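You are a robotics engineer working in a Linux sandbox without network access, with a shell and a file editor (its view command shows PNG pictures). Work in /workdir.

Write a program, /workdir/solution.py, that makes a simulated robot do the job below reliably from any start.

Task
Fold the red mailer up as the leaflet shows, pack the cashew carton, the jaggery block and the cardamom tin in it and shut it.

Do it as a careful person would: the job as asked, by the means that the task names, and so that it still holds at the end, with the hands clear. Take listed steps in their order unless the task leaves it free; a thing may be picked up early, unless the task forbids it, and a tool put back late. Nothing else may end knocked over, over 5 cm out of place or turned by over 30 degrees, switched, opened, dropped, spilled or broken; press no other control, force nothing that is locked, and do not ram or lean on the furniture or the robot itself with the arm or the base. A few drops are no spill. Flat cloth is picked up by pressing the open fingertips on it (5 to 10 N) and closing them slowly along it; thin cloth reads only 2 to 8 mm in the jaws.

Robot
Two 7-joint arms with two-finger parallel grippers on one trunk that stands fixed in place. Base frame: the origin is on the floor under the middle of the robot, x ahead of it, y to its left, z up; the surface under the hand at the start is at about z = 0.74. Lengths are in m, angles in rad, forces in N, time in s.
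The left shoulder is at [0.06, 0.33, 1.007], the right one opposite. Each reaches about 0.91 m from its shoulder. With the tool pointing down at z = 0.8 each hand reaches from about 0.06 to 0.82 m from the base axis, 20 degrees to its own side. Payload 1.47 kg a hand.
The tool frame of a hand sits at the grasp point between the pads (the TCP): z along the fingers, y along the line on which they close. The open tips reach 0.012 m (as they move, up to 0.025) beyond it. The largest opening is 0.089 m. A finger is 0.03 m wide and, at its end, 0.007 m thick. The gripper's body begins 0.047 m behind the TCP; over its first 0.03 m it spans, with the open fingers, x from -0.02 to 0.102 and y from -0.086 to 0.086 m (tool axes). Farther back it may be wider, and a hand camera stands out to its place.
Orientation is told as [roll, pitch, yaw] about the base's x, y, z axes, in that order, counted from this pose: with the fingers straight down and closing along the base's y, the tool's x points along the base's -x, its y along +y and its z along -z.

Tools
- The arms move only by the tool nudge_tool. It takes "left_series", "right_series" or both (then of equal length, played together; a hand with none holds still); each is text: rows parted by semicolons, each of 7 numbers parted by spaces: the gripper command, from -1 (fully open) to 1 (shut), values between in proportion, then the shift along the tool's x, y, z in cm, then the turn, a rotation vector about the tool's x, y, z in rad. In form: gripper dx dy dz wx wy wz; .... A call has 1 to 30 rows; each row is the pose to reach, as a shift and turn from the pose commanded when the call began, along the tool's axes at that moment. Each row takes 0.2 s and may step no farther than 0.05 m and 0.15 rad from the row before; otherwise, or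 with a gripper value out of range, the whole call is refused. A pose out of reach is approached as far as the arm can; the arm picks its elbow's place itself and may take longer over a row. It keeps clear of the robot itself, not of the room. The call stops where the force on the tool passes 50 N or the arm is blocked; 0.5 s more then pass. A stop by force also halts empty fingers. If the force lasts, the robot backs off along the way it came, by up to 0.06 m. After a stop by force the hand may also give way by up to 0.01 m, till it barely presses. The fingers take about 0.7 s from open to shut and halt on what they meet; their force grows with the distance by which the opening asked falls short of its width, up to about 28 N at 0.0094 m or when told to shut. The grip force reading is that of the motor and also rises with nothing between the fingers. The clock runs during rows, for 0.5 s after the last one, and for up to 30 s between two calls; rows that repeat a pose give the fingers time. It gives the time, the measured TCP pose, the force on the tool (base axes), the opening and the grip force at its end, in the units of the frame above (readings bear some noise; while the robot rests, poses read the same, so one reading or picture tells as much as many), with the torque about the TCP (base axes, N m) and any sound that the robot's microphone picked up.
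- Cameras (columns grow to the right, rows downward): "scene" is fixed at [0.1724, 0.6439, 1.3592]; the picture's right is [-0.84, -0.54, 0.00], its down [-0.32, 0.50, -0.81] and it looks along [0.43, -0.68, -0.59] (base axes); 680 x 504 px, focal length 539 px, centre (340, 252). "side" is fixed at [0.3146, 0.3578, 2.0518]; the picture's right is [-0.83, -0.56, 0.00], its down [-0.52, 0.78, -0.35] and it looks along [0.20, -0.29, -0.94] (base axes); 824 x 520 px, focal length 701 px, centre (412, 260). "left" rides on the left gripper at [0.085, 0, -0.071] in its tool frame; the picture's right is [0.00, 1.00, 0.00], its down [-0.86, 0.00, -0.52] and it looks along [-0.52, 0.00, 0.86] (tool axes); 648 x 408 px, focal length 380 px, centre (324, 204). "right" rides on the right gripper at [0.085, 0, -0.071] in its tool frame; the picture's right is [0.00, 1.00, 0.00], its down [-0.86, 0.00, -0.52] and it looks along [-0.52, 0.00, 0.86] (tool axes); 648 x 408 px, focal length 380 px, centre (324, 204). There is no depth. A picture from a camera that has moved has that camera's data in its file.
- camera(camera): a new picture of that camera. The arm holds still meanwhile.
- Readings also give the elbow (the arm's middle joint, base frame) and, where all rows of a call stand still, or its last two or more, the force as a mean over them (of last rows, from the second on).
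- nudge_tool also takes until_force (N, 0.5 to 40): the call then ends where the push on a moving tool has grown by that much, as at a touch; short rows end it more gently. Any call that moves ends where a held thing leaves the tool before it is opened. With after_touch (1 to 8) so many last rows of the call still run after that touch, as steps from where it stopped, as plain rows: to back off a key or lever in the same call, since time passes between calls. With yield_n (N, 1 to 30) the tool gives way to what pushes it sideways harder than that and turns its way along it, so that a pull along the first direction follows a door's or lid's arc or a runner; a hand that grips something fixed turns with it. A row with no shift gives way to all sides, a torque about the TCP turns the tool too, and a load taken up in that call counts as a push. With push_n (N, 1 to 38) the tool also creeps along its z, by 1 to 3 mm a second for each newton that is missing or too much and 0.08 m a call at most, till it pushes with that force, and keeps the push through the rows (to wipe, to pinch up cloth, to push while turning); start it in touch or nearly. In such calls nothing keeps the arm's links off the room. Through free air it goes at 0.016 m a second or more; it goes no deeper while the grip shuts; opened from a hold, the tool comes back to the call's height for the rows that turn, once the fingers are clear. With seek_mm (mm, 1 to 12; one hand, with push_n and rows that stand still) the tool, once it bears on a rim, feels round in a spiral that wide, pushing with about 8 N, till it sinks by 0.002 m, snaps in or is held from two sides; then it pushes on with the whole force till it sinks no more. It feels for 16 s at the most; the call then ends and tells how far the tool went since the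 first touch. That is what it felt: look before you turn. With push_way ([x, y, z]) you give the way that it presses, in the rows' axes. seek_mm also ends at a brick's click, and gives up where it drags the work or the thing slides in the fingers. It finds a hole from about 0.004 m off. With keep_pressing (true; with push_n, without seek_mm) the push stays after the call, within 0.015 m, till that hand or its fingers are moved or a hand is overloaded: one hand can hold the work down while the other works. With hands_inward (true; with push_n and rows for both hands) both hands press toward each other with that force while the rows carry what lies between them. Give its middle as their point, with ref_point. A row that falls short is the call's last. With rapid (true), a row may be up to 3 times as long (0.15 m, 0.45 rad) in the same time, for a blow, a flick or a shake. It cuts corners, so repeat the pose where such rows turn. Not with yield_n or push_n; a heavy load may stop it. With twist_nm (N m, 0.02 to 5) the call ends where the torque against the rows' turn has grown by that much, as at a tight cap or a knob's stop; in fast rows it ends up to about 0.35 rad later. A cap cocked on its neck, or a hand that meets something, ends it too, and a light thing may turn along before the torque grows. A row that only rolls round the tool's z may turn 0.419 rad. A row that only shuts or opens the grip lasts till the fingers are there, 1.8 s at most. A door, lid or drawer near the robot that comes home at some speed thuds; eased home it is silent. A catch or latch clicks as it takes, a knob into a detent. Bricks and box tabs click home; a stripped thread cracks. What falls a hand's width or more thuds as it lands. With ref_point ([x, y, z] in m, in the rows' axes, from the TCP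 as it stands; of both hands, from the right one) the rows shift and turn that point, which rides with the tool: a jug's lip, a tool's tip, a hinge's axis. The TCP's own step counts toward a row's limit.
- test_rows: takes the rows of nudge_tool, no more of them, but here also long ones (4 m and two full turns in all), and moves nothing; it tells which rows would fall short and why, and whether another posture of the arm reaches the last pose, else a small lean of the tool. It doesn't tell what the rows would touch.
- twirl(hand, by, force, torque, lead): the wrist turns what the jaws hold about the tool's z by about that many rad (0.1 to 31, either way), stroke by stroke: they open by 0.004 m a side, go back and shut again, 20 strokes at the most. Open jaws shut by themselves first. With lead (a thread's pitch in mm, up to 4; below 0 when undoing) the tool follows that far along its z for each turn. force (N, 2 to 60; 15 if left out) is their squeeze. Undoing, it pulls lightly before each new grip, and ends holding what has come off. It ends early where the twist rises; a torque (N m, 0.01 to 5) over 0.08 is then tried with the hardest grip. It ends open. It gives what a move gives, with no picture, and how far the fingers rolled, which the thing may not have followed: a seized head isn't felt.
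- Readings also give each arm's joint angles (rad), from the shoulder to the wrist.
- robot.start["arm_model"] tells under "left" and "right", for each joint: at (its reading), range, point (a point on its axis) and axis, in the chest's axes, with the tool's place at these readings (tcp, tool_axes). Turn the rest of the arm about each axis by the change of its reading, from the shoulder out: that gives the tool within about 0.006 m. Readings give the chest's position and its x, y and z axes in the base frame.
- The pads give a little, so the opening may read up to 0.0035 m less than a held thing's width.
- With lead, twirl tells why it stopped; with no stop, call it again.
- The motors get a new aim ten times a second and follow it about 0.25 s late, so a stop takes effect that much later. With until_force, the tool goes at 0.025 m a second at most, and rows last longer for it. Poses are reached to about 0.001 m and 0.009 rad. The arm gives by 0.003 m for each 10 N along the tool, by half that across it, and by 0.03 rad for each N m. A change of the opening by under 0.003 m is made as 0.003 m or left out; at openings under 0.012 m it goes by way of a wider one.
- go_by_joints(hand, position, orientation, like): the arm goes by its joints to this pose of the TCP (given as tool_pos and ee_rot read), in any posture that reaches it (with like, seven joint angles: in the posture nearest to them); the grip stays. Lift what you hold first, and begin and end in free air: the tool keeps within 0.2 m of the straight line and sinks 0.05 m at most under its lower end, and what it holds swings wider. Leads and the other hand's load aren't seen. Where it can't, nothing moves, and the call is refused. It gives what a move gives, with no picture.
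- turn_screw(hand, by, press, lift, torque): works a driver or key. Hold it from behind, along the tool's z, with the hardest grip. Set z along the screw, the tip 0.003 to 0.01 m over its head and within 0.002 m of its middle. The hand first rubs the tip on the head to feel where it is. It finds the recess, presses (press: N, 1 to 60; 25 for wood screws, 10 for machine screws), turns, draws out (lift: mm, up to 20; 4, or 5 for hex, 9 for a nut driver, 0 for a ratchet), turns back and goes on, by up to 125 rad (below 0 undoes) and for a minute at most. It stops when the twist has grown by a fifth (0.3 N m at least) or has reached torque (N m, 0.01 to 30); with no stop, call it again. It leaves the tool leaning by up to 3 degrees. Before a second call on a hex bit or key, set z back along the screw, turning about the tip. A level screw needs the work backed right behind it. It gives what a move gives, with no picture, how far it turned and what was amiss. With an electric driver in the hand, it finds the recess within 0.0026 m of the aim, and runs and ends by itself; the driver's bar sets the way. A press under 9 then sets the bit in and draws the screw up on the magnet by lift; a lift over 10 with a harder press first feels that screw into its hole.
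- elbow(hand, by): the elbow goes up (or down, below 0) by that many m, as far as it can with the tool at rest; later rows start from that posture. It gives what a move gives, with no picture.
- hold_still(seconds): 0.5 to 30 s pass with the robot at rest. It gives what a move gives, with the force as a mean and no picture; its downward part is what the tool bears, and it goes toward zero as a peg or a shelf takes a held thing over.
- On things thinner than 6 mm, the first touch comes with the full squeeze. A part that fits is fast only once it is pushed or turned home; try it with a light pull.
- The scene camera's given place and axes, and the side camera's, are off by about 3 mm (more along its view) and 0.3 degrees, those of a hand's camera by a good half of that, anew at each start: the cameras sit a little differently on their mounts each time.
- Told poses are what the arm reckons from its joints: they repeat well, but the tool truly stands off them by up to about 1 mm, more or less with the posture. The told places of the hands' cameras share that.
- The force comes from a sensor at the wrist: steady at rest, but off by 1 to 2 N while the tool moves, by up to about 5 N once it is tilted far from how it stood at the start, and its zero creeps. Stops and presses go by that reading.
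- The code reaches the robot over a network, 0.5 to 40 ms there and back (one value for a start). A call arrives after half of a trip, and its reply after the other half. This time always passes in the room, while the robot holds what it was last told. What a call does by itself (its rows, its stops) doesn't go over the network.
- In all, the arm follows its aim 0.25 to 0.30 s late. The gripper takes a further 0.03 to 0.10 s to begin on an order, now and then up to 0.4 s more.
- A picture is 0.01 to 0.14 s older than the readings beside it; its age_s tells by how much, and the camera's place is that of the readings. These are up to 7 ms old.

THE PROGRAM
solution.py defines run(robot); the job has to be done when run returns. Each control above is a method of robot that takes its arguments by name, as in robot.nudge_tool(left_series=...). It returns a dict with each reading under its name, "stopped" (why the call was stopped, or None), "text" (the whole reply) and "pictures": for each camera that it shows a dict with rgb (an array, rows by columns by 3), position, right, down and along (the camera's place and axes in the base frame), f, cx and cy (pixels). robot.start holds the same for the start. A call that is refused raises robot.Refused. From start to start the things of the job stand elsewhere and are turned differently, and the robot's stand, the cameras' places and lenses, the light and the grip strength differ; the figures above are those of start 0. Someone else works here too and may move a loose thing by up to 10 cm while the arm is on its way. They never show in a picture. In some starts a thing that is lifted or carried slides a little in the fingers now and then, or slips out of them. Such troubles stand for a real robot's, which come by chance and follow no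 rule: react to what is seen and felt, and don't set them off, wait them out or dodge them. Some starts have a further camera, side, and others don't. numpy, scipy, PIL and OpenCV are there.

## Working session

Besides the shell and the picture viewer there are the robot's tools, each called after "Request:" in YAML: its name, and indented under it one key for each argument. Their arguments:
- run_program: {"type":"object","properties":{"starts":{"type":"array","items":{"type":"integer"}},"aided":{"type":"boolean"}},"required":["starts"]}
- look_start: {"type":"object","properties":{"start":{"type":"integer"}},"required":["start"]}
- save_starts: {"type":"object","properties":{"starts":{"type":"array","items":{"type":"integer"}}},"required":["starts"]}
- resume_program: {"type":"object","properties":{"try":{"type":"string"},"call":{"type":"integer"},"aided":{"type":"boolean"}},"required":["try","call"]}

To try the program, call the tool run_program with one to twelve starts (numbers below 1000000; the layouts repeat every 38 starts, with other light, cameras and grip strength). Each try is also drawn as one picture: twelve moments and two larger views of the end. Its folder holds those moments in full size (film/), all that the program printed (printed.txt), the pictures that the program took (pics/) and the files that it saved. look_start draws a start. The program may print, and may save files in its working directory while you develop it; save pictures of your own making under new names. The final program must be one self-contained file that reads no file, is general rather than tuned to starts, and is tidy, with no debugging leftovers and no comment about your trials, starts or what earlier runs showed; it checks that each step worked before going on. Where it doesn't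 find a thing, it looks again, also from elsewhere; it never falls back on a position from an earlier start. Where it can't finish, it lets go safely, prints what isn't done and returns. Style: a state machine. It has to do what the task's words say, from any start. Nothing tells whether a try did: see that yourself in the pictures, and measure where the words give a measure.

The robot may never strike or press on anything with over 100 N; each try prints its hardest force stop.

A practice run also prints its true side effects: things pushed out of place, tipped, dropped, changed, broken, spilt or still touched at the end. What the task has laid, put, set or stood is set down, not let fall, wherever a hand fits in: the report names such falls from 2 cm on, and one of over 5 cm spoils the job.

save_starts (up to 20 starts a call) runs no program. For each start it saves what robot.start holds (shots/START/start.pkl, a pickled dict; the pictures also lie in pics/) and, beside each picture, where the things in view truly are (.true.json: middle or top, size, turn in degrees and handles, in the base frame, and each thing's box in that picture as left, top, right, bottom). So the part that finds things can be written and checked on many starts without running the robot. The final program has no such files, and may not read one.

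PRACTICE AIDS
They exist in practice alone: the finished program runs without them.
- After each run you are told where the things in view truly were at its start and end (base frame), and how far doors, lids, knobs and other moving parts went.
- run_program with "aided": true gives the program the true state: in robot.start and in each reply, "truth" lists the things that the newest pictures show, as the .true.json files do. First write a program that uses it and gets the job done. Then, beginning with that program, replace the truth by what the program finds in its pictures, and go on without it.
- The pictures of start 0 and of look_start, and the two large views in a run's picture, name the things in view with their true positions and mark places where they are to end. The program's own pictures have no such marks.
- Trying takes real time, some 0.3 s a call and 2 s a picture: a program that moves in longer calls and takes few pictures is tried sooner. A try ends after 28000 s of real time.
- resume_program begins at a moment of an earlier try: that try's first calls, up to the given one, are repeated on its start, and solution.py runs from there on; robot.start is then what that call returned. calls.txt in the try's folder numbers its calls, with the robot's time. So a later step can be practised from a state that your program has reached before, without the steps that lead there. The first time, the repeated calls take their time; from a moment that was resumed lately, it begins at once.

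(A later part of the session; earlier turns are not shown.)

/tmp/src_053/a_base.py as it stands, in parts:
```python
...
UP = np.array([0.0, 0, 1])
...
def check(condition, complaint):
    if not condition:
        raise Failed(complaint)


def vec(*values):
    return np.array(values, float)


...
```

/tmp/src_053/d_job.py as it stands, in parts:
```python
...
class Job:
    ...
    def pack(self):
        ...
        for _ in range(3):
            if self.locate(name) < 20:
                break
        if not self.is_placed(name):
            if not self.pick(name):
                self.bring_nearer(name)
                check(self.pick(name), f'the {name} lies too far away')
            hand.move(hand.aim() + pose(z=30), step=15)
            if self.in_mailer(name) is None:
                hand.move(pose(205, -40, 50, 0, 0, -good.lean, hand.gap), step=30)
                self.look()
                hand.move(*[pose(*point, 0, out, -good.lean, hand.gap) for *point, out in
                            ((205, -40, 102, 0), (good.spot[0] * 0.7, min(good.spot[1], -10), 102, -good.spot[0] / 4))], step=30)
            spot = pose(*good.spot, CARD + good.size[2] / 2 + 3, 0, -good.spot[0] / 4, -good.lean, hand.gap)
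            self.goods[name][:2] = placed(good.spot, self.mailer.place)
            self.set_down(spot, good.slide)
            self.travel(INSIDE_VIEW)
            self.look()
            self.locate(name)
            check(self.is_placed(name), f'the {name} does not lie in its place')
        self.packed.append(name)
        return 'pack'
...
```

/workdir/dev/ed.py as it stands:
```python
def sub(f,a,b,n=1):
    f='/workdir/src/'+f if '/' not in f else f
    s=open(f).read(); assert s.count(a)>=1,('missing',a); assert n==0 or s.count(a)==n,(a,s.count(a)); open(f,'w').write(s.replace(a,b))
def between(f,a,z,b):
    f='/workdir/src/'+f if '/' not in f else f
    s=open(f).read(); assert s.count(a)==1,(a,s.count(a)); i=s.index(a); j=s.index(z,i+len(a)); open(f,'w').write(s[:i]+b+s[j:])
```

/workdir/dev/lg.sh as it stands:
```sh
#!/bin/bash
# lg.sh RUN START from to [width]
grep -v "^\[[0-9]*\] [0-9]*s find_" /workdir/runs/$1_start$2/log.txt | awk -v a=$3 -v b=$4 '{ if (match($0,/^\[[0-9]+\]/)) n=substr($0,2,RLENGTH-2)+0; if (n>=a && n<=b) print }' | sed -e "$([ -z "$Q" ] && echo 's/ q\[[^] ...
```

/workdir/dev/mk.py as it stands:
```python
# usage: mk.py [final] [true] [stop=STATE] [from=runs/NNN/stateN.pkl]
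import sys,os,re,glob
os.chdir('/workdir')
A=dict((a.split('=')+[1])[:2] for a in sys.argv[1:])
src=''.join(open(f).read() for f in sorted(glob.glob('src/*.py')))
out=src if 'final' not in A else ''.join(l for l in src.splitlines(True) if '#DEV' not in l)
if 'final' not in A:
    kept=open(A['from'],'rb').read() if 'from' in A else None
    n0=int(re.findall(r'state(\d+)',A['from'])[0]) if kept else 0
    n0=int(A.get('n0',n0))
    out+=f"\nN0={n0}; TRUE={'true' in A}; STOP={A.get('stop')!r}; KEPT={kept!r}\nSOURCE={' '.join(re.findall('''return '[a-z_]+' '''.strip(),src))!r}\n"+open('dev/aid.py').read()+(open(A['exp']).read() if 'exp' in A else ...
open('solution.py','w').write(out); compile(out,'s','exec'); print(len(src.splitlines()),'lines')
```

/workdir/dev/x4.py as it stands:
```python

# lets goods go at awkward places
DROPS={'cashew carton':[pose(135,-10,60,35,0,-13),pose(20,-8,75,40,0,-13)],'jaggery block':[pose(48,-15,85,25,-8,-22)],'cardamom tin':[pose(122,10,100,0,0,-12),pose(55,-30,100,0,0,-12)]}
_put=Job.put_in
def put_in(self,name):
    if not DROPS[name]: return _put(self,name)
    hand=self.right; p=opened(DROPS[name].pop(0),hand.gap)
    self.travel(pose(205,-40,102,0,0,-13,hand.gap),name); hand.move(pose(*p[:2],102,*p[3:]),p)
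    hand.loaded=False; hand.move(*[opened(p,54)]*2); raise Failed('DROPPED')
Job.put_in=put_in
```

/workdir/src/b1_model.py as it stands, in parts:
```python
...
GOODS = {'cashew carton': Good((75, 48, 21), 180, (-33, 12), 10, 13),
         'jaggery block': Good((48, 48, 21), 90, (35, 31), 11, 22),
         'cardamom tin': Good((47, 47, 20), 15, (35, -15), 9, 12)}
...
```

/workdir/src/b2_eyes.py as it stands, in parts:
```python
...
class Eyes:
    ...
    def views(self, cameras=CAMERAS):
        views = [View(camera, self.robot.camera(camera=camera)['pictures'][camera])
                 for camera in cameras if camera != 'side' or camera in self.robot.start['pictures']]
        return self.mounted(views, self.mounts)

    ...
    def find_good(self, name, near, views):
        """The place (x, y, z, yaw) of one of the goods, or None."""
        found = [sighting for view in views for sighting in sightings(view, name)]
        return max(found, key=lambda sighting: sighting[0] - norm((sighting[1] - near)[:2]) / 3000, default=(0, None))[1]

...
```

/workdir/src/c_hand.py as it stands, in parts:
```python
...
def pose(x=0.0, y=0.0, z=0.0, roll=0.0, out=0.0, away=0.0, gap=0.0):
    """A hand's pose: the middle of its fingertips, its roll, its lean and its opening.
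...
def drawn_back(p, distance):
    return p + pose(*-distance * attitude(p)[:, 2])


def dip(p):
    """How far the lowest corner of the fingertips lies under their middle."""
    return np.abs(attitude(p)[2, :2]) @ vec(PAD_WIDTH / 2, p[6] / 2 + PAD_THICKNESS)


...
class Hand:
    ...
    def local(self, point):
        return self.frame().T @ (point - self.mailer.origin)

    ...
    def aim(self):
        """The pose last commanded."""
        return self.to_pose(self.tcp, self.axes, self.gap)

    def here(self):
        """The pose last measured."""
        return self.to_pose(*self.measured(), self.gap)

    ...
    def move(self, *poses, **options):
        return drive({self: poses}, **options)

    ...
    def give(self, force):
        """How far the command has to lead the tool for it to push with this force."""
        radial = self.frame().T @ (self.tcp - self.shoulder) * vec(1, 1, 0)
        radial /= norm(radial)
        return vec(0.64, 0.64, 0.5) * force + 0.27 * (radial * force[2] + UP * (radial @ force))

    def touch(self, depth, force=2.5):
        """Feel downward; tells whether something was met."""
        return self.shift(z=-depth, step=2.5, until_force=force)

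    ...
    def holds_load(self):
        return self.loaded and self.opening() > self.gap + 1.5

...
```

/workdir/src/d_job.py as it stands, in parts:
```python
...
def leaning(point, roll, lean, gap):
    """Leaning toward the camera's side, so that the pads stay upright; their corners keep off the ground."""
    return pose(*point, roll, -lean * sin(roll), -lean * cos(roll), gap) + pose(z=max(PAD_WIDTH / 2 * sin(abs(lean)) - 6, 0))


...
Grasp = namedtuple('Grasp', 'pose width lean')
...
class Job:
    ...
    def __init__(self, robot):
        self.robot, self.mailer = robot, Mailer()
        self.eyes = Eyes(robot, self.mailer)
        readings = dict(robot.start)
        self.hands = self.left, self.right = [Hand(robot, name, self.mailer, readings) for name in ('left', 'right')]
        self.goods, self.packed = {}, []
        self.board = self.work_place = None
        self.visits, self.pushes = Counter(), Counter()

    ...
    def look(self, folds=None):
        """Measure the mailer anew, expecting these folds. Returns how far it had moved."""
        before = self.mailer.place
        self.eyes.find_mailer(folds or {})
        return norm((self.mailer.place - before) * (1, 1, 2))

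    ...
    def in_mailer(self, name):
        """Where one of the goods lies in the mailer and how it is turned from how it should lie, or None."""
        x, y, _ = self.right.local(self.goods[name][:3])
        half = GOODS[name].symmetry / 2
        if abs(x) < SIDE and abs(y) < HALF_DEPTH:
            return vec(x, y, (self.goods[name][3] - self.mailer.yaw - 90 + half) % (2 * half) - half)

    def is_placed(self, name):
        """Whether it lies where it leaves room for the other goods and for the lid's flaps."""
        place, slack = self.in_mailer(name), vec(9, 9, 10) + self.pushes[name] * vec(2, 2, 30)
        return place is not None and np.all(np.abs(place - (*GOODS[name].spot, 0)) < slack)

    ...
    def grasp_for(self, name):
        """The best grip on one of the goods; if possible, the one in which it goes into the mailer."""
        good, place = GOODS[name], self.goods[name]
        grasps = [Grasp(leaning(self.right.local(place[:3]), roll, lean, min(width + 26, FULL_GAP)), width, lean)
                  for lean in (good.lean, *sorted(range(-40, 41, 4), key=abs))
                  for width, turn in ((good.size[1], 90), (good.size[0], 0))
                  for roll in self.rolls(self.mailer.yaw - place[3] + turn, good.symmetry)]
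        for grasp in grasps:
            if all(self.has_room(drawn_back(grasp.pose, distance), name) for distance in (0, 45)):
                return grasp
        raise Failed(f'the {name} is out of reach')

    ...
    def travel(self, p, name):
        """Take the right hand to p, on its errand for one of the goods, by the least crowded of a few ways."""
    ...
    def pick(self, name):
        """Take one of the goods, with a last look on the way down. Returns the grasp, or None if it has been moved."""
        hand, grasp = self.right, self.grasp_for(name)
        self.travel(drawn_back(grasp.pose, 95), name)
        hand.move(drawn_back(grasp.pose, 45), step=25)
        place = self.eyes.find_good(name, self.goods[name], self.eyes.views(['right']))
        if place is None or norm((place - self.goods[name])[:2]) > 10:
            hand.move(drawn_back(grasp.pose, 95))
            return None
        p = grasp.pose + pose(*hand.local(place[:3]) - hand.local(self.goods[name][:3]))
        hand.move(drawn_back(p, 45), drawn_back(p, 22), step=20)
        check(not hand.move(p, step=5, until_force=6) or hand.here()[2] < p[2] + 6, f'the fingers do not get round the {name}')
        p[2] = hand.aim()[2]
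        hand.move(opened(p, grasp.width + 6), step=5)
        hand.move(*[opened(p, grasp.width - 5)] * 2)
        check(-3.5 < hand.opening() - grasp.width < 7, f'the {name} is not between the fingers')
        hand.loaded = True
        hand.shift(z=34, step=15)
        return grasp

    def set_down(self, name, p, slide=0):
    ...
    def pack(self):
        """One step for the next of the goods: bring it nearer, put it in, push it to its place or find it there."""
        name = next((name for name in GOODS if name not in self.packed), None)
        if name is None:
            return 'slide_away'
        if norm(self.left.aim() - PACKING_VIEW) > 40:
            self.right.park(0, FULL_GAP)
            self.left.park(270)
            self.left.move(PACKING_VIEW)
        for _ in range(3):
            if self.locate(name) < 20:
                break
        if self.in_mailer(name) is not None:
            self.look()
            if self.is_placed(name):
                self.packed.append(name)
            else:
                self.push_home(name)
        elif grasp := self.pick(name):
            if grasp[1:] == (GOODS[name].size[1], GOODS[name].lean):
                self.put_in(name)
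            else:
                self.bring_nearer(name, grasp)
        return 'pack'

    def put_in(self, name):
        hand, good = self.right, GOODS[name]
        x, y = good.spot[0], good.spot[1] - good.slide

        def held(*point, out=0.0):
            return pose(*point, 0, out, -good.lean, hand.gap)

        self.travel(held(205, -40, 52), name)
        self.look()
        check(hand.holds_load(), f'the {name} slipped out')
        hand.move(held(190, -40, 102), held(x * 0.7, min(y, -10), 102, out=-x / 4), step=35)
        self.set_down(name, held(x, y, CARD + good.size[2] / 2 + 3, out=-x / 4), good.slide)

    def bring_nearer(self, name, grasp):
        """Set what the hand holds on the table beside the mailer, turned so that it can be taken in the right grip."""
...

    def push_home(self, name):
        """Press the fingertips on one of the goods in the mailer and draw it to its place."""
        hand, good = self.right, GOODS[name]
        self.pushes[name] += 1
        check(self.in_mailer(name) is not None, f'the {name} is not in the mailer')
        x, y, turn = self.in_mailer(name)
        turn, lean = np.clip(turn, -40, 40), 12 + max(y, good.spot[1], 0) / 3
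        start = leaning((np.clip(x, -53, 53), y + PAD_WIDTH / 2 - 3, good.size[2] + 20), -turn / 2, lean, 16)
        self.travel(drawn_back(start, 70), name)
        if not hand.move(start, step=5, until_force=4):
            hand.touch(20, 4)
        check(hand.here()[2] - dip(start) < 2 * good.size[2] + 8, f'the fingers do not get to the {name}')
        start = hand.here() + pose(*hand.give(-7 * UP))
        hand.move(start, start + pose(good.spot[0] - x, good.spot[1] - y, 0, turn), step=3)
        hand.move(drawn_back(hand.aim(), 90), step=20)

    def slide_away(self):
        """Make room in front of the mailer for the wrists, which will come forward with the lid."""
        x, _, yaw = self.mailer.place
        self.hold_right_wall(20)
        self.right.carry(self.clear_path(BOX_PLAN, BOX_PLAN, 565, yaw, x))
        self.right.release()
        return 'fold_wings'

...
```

```bash
cd /workdir && python3 - <<'E'
import sys
sys.path.insert(0,'dev')
from ed import *
sub('d_job.py',"""        good, place = GOODS[name], self.goods[name]
        grasps =""","""        good, place = GOODS[name], self.goods[name]
        if self.in_mailer(name) is not None:
            x, y, turn = self.in_mailer(name)
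            roll = -turn if turn < 38 else good.symmetry - turn
            return Grasp(pose(x, y, place[2] + 5, roll, -x / 4, -12 - max(y, 0) / 3, good.size[1] + 12), good.size[1], good.lean)
        grasps =""")
between('d_job.py',"        hand, grasp = self.right, self.grasp_for(name)","        hand.move(drawn_back(p, 45), drawn_back(p, 22)","""        hand, grasp = self.right, self.grasp_for(name)
        p, before = grasp.pose, self.goods[name]
        self.travel(drawn_back(p, 95), name)
        if self.in_mailer(name) is None:
            hand.move(drawn_back(p, 45), step=25)
            place = self.eyes.find_good(name, before, self.eyes.views(['right']))
            if place is None or norm((place - before)[:2]) > 10:
                hand.move(drawn_back(p, 95))
                return None
            p = p + pose(*hand.local(place[:3]) - hand.local(before[:3]))
""")
between('d_job.py',"""        if self.in_mailer(name) is not None:
            self.look()""","    def put_in(","""        if self.in_mailer(name) is not None:
            if self.look() > 5:
                return 'pack'
            if self.is_placed(name):
                self.packed.append(name)
                return 'pack'
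            self.corrections[name] += 1
            if abs(self.right.local(self.goods[name][:3])[0]) > 49:
                self.draw_off_wall(name)
                return 'pack'
        if grasp := self.pick(name):
            if (grasp.width, grasp.lean) == (GOODS[name].size[1], GOODS[name].lean):
                self.put_in(name)
            else:
                self.bring_nearer(name, grasp)
        return 'pack'

""")
sub('d_job.py',"bring it nearer, put it in, push it to its place or find it there.","bring it nearer, put it in its place, or find it there.")
between('d_job.py',"        self.travel(held(205, -40, 52), name)","        self.set_down(name, held(","""        if self.in_mailer(name) is None:
            self.travel(held(200, -20, 52), name)
            self.look()
            check(hand.holds_load(), f'the {name} slipped out')
            hand.move(held(180, -12, 102), held(x * 0.7, min(y, -5), 102, out=-x / 4), step=35)
""")
between('d_job.py',"    def push_home(self, name):","    def slide_away(",'''    def draw_off_wall(self, name):
        """Press the fingertips on one of the goods in the mailer and draw it inward, so that a finger fits beside it."""
        hand, height = self.right, GOODS[name].size[2]
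        x, y, _ = hand.local(self.goods[name][:3])
        start = leaning((np.clip(x, -53, 53), y + 12, height + 20), 0, 12 + max(y, 0) / 3, 16)
        self.travel(drawn_back(start, 70), name)
        if not hand.move(start, step=5, until_force=4):
            hand.touch(20, 4)
        check(hand.here()[2] - dip(start) < 2 * height + 8, f'the fingers do not get to the {name}')
        start = hand.here() + pose(*hand.give(-9 * UP))
        hand.move(start, start + pose(-0.7 * x, -0.5 * y), step=3)
        hand.move(drawn_back(hand.aim(), 90), step=20)

''')
sub('d_job.py',"self.pushes","self.corrections",0)
sub('d_job.py',"vec(2, 2, 30)","vec(2, 2, 15)")
sub('/workdir/dev/x4.py',"if not DROPS[name]:","if not DROPS[name] or self.in_mailer(name) is not None:")
sub('/workdir/dev/x4.py',"pose(135,-10,60,35,0,-13),","")
sub('/workdir/dev/x4.py',"pose(122,10,100,0,0,-12),pose(55,-30","pose(57,-15")
E
python3 dev/mk.py && python3 dev/fake.py 19 20 && python3 dev/mk.py from=runs/054_start30/state266.pkl exp=dev/x4.py stop=slide_away
```

```text
1528 lines
19 -110 -80 cas(302,210)r271l13 [w2c0] [w3c0] jag(305,116)r-6l22 [w3c0] car(299,306)r163l-20 [w3c0] car(182,-20)r0l12 -80 0
20 -160 -150 cas(286,166)r83l13 [w1c1] [w2c0] [w3c0] jag(302,73)r166l22 [w3c1] [w2c0] [w3c0] car(270,261)r140l-16 [w3c0] car(182,-20)r0l12 -150 0
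1528 lines
```

Request:
resume_program:
  try: "054_start30"
  call: 266
  aided: true

```text
start 30: the program ran to its end; ended at 1623 s after 827 calls; force stops 0; side effects: kit jaggery was dropped, not set down; kit cardamom was dropped, not set down; jaggery block was let fall 7 cm into its place; cardamom tin was let fall 7 cm into its place; picture: runs/059_start30/film.png
truly, at the start (base frame, m): red mailer middle [0.429, 0.22, 0.741], turned -97.0 degrees; cashew carton middle [0.483, -0.176, 0.758], turned -148.0 degrees; red mailer inside top [0.433, 0.219, 0.743], turned -97.0 degrees; jaggery block middle [0.429, -0.098, 0.758], turned -141.0 degrees; cardamom tin middle [0.537, -0.254, 0.758], turned -145.0 degrees; goods board middle [0.483, -0.176, 0.744], turned -145.0 degrees; red mailer front wall middle [0.337, 0.231, 0.741], turned to 0.0 degrees (shut 90.0, open 0.0); red mailer left outer wall middle [0.445, 0.346, 0.741], turned to -0.0 degrees (shut 90.0, open 0.0); red mailer left front ear middle [0.353, 0.347, 0.741], turned to -0.0 degrees (shut 90.0, open 0.0); red mailer back wall middle [0.521, 0.208, 0.741], turned to -0.0 degrees (shut 90.0, open 0.0); red mailer right front ear middle [0.323, 0.116, 0.741], turned to -0.0 degrees (shut 90.0, open 0.0); red mailer right outer wall middle [0.413, 0.093, 0.741], turned to -0.0 degrees (shut 90.0, open 0.0); red mailer left wall top middle [0.45, 0.383, 0.741], turned to 0.0 degrees (shut 90.0, open 0.0); red mailer left back ear middle [0.535, 0.323, 0.741], turned to 0.0 degrees (shut 90.0, open 0.0); red mailer right back ear middle [0.505, 0.093, 0.741], turned to 0.0 degrees (shut 90.0, open 0.0); red mailer right wall top middle [0.408, 0.056, 0.741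], turned to 0.0 degrees (shut 90.0, open 0.0)
truly, at the end (base frame, m): red mailer middle [0.478, 0.209, 0.741], turned -87.0 degrees; cashew carton middle [0.488, 0.244, 0.753], turned 5.0 degrees; red mailer inside top [0.482, 0.209, 0.743], turned -87.0 degrees; jaggery block middle [0.508, 0.176, 0.753], turned -89.0 degrees; cardamom tin middle [0.441, 0.165, 0.766], turned -84.0 degrees; red mailer right lid wing middle [0.544, 0.104, 0.867], turned to -0.0 degrees (shut 90.0, open 0.0); red mailer right wall top middle [0.482, 0.119, 0.81], turned to 87.9 degrees (shut 90.0, open 0.0); red mailer left lid wing middle [0.534, 0.319, 0.867], turned to -0.5 degrees (shut 90.0, open 0.0); red mailer left wall top middle [0.474, 0.299, 0.81], turned to 79.8 degrees (shut 90.0, open 0.0); red mailer right front ear middle [0.45, 0.117, 0.774], turned to 89.5 degrees (shut 90.0, open 0.0); red mailer right outer wall middle [0.483, 0.115, 0.776], turned to 89.6 degrees (shut 90.0, open 0.0); red mailer right inner wall middle [0.482, 0.122, 0.776], turned to 91.5 degrees (shut 90.0, open 0.0); red mailer right back ear middle [0.515, 0.12, 0.774], turned to 89.5 degrees (shut 90.0, open 0.0); red mailer left outer wall middle [0.474, 0.302, 0.776], turned to 89.7 degrees (shut 90.0, open 0.0); red mailer left inner wall middle [0.474, 0.295, 0.777], turned to 99.5 degrees (shut 90.0, open 0.0); goods board middle [0.483, -0.176, 0.744], turned -145.0 degrees
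truly, parts that move: red mailer front wall turns from 90 (shut) to 0 (open) degrees: 0 at the start, 0 to 90.8 on the way, 89.5 at the end; red mailer left outer wall turns from 90 (shut) to 0 (open) degrees: -0 at the start, -0 to 89.7 on the way, 89.7 at the end; red mailer left front ear turns from 90 (shut) to 0 (open) degrees: -0 at the start, -0 to 89.5 on the way, 89.5 at the end; red mailer back wall turns from 90 (shut) to 0 (open) degrees: -0 at the start, -0 to 89.5 on the way, 89.5 at the end; red mailer right front ear turns from 90 (shut) to 0 (open) degrees: -0 at the start, -0 to 89.5 on the way, 89.5 at the end; red mailer right outer wall turns from 90 (shut) to 0 (open) degrees: -0 at the start, -0 to 89.6 on the way, 89.6 at the end; red mailer left wall top turns from 90 (shut) to 0 (open) degrees: 0 at the start, 0 to 79.9 on the way, 79.8 at the end; red mailer left back ear turns from 90 (shut) to 0 (open) degrees: 0 at the start, 0 to 89.5 on the way, 89.5 at the end
pack: DROPPED
pack: DROPPED
pack: DROPPED
pack: the cardamom tin is not to be seen
pack: the cardamom tin is not to be seen
pack: the cardamom tin is not to be seen
pack: the cardamom tin is not to be seen
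pack: the cardamom tin is not to be seen
pack: the cardamom tin is not to be seen
pack: the cardamom tin is not to be seen
pack: the cardamom tin is not to be seen
pack: the cardamom tin is not to be seen
pack: the cardamom tin is not to be seen
pack: the cardamom tin is not to be seen
pack: the cardamom tin is not to be seen
pack: the cardamom tin is not to be seen
pack: the cardamom tin is not to be seen
pack: the cardamom tin is not to be seen
pack: the cardamom tin is not to be seen
pack: the cardamom tin is not to be seen
pack: the cardamom tin is not to be seen
pack: the cardamom tin is not to be seen
Not done: the goods are not all packed and the mailer is not shut
end F=89 B=89 lfe=90 lbe=90 lO=90 rfe=90 rbe=90 rO=90 rT=88 rI=92 rW=-0 L=-1 lT=80 lI=100 lW=-0 K=-0
```

```bash
cd /workdir && dev/lg.sh 059 30 0 520 150 | grep -E "^  good|^## pack|!!|(cas|jag|car)\[" | sed 's/m\[[^]]*\]//; s/ [0-9]*s / /' | cut -c1-125 | head -48; n=$(grep "car None" runs/059_start30/log.txt | sed -n 3p | sed 's/ *good\([0-9]*\).*/\1/'); python3 dev/visg.py 059_start30:$n
```

```text
  good273 cas [386.2 -20.7 18.5] 118 e[0.3 3. 0.5]
  good277 cas [386.9 -22.6 18.5] 118 e[1.1 1.1 0.5]
[287] put_in<pack r[19.6 -7.4 76.4][40 0 -13] F[-0.3 0.2 -1.] w53.6  cas[19 -8 13]-40
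## pack: DROPPED
  good307 cas None
  good309 cas [19. -7.2 11.8] 51 e[ 0.6 1.3 -1.2]
  good314 cas [18. -5.2 11.8] 50 e[-0.5 3.2 -1.2]
[323] pick<pack r[17.1 -6.5 16.9][40 -5 -12] F[-0.2 0.2 -0.9] w54.0  cas[17 -7 13]-39
[324] pick<pack r[17.6 -6.3 17.7][40 -5 -12] F[-0.3 0.2 -1.] w48.0  cas[15 -5 15]-39
[325] pick<pack r[17.3 -6.2 51.6][40 -4 -12] F[-0.1 0.1 -1.3] w48.0  cas[15 -5 49]-39
[326] set_down<put_in r[-33.3 2.2 43.3][0 8 -13] F[-0.3 0.2 -1.3] w48.0  cas[-34 2 40]2
[327] set_down<put_in r[-33.4 2.2 18.5][0 8 -13] F[0. 0.3 -0.4] w48.0 TOUCH  cas[-34 2 16]2
[328] set_down<put_in r[-33.1 12.3 19.2][0 8 -13] F[-0.3 0.1 -1.2] w48.0  cas[-35 12 16]2
[329] set_down<put_in r[-33.1 11.7 18.5][0 8 -13] F[-0.3 0. -0.7] w56.8  cas[-35 11 13]3
  good331 cas [-34.8 13. 11.8] 90 e[-1.5 4.6 -1.2]
  good337 jag [303.9 -62. 18.5] 126 e[-1.2 2.6 0.5]
  good340 jag [305.6 -61.6 18.5] 126 e[0.4 3.1 0.5]
[349] put_in<pack r[47.7 -15.3 85.9][25 -8 -22] F[-0.2 0.4 -0.8] w54.5  jag[46 -16 13]-24
## pack: DROPPED
  good369 jag None
  good371 jag [ 47.3 -16.6 11.8] 157 e[ 0.9 0.5 -1.2]
  good376 jag [ 46. -12.4 11.8] 155 e[-0.6 4.7 -1.2]
[386] pick<pack r[46.2 -12.6 17.7][25 -12 -12] F[0. 0.2 -0.9] w48.8  jag[44 -14 15]-26
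[387] pick<pack r[46.3 -13.4 51.][25 -12 -12] F[0. 0.4 -1.6] w48.8  jag[44 -15 49]-26
[388] set_down<put_in r[34.5 18.7 42.8][0 -9 -22] F[-0.1 0.1 -1.4] w48.8  jag[34 16 40]-1
[389] set_down<put_in r[34.6 18.8 19.9][0 -9 -22] F[-0.1 0.3 -0.8] w48.8 TOUCH  jag[34 16 17]-1
[390] set_down<put_in r[34.9 30.6 20.8][0 -9 -22] F[0. 0. -1.7] w48.8  jag[34 28 18]-1
[391] set_down<put_in r[34.4 30. 20.1][0 -9 -22] F[0. 0. -1.] w58.0  jag[35 28 13]-2
  good393 jag [34.7 30.8 11.8] -1 e[-1. 2.9 -1.2]
  good399 car [465.4 38.3 18. ] 2 e[-0.2 3.7 0. ]
  good402 car [464.5 39.2 18. ] 12 e[-1.1 4.5 0. ]
[411] put_in<pack r[56. -15.8 100.][0 0 -12] F[-0.1 0.1 -0.8] w53.6  car[42 -39 26]3
## pack: DROPPED
  good431 car None
  good433 car None
  good438 car None
  good443 car None
## pack: the cardamom tin is not to be seen
  good467 car None
  good469 car None
  good474 car None
  good479 car None
## pack: the cardamom tin is not to be seen
  good503 car None
  good505 car None
  good510 car None
  good515 car None
## pack: the cardamom tin is not to be seenTraceback (most recent call last):
  File "/workdir/dev/visg.py", line 6, in <module>
    run,_,ids=a.partition(':'); ids=[int(i) for i in ids.split(',') if i]; L=looks(run)
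                                                                             ~~~~~^^^^^
  File "/workdir/dev/vis.py", line 15, in looks
    d=pickle.load(open(c,'rb')); assert d['cam'] in p,(c,p); d['file']=p
                                        ^^^^^^^^^^^^^
AssertionError: ('runs/059_start30/cam0274.pkl', 'runs/059_start30/pics/305_side.png')
```

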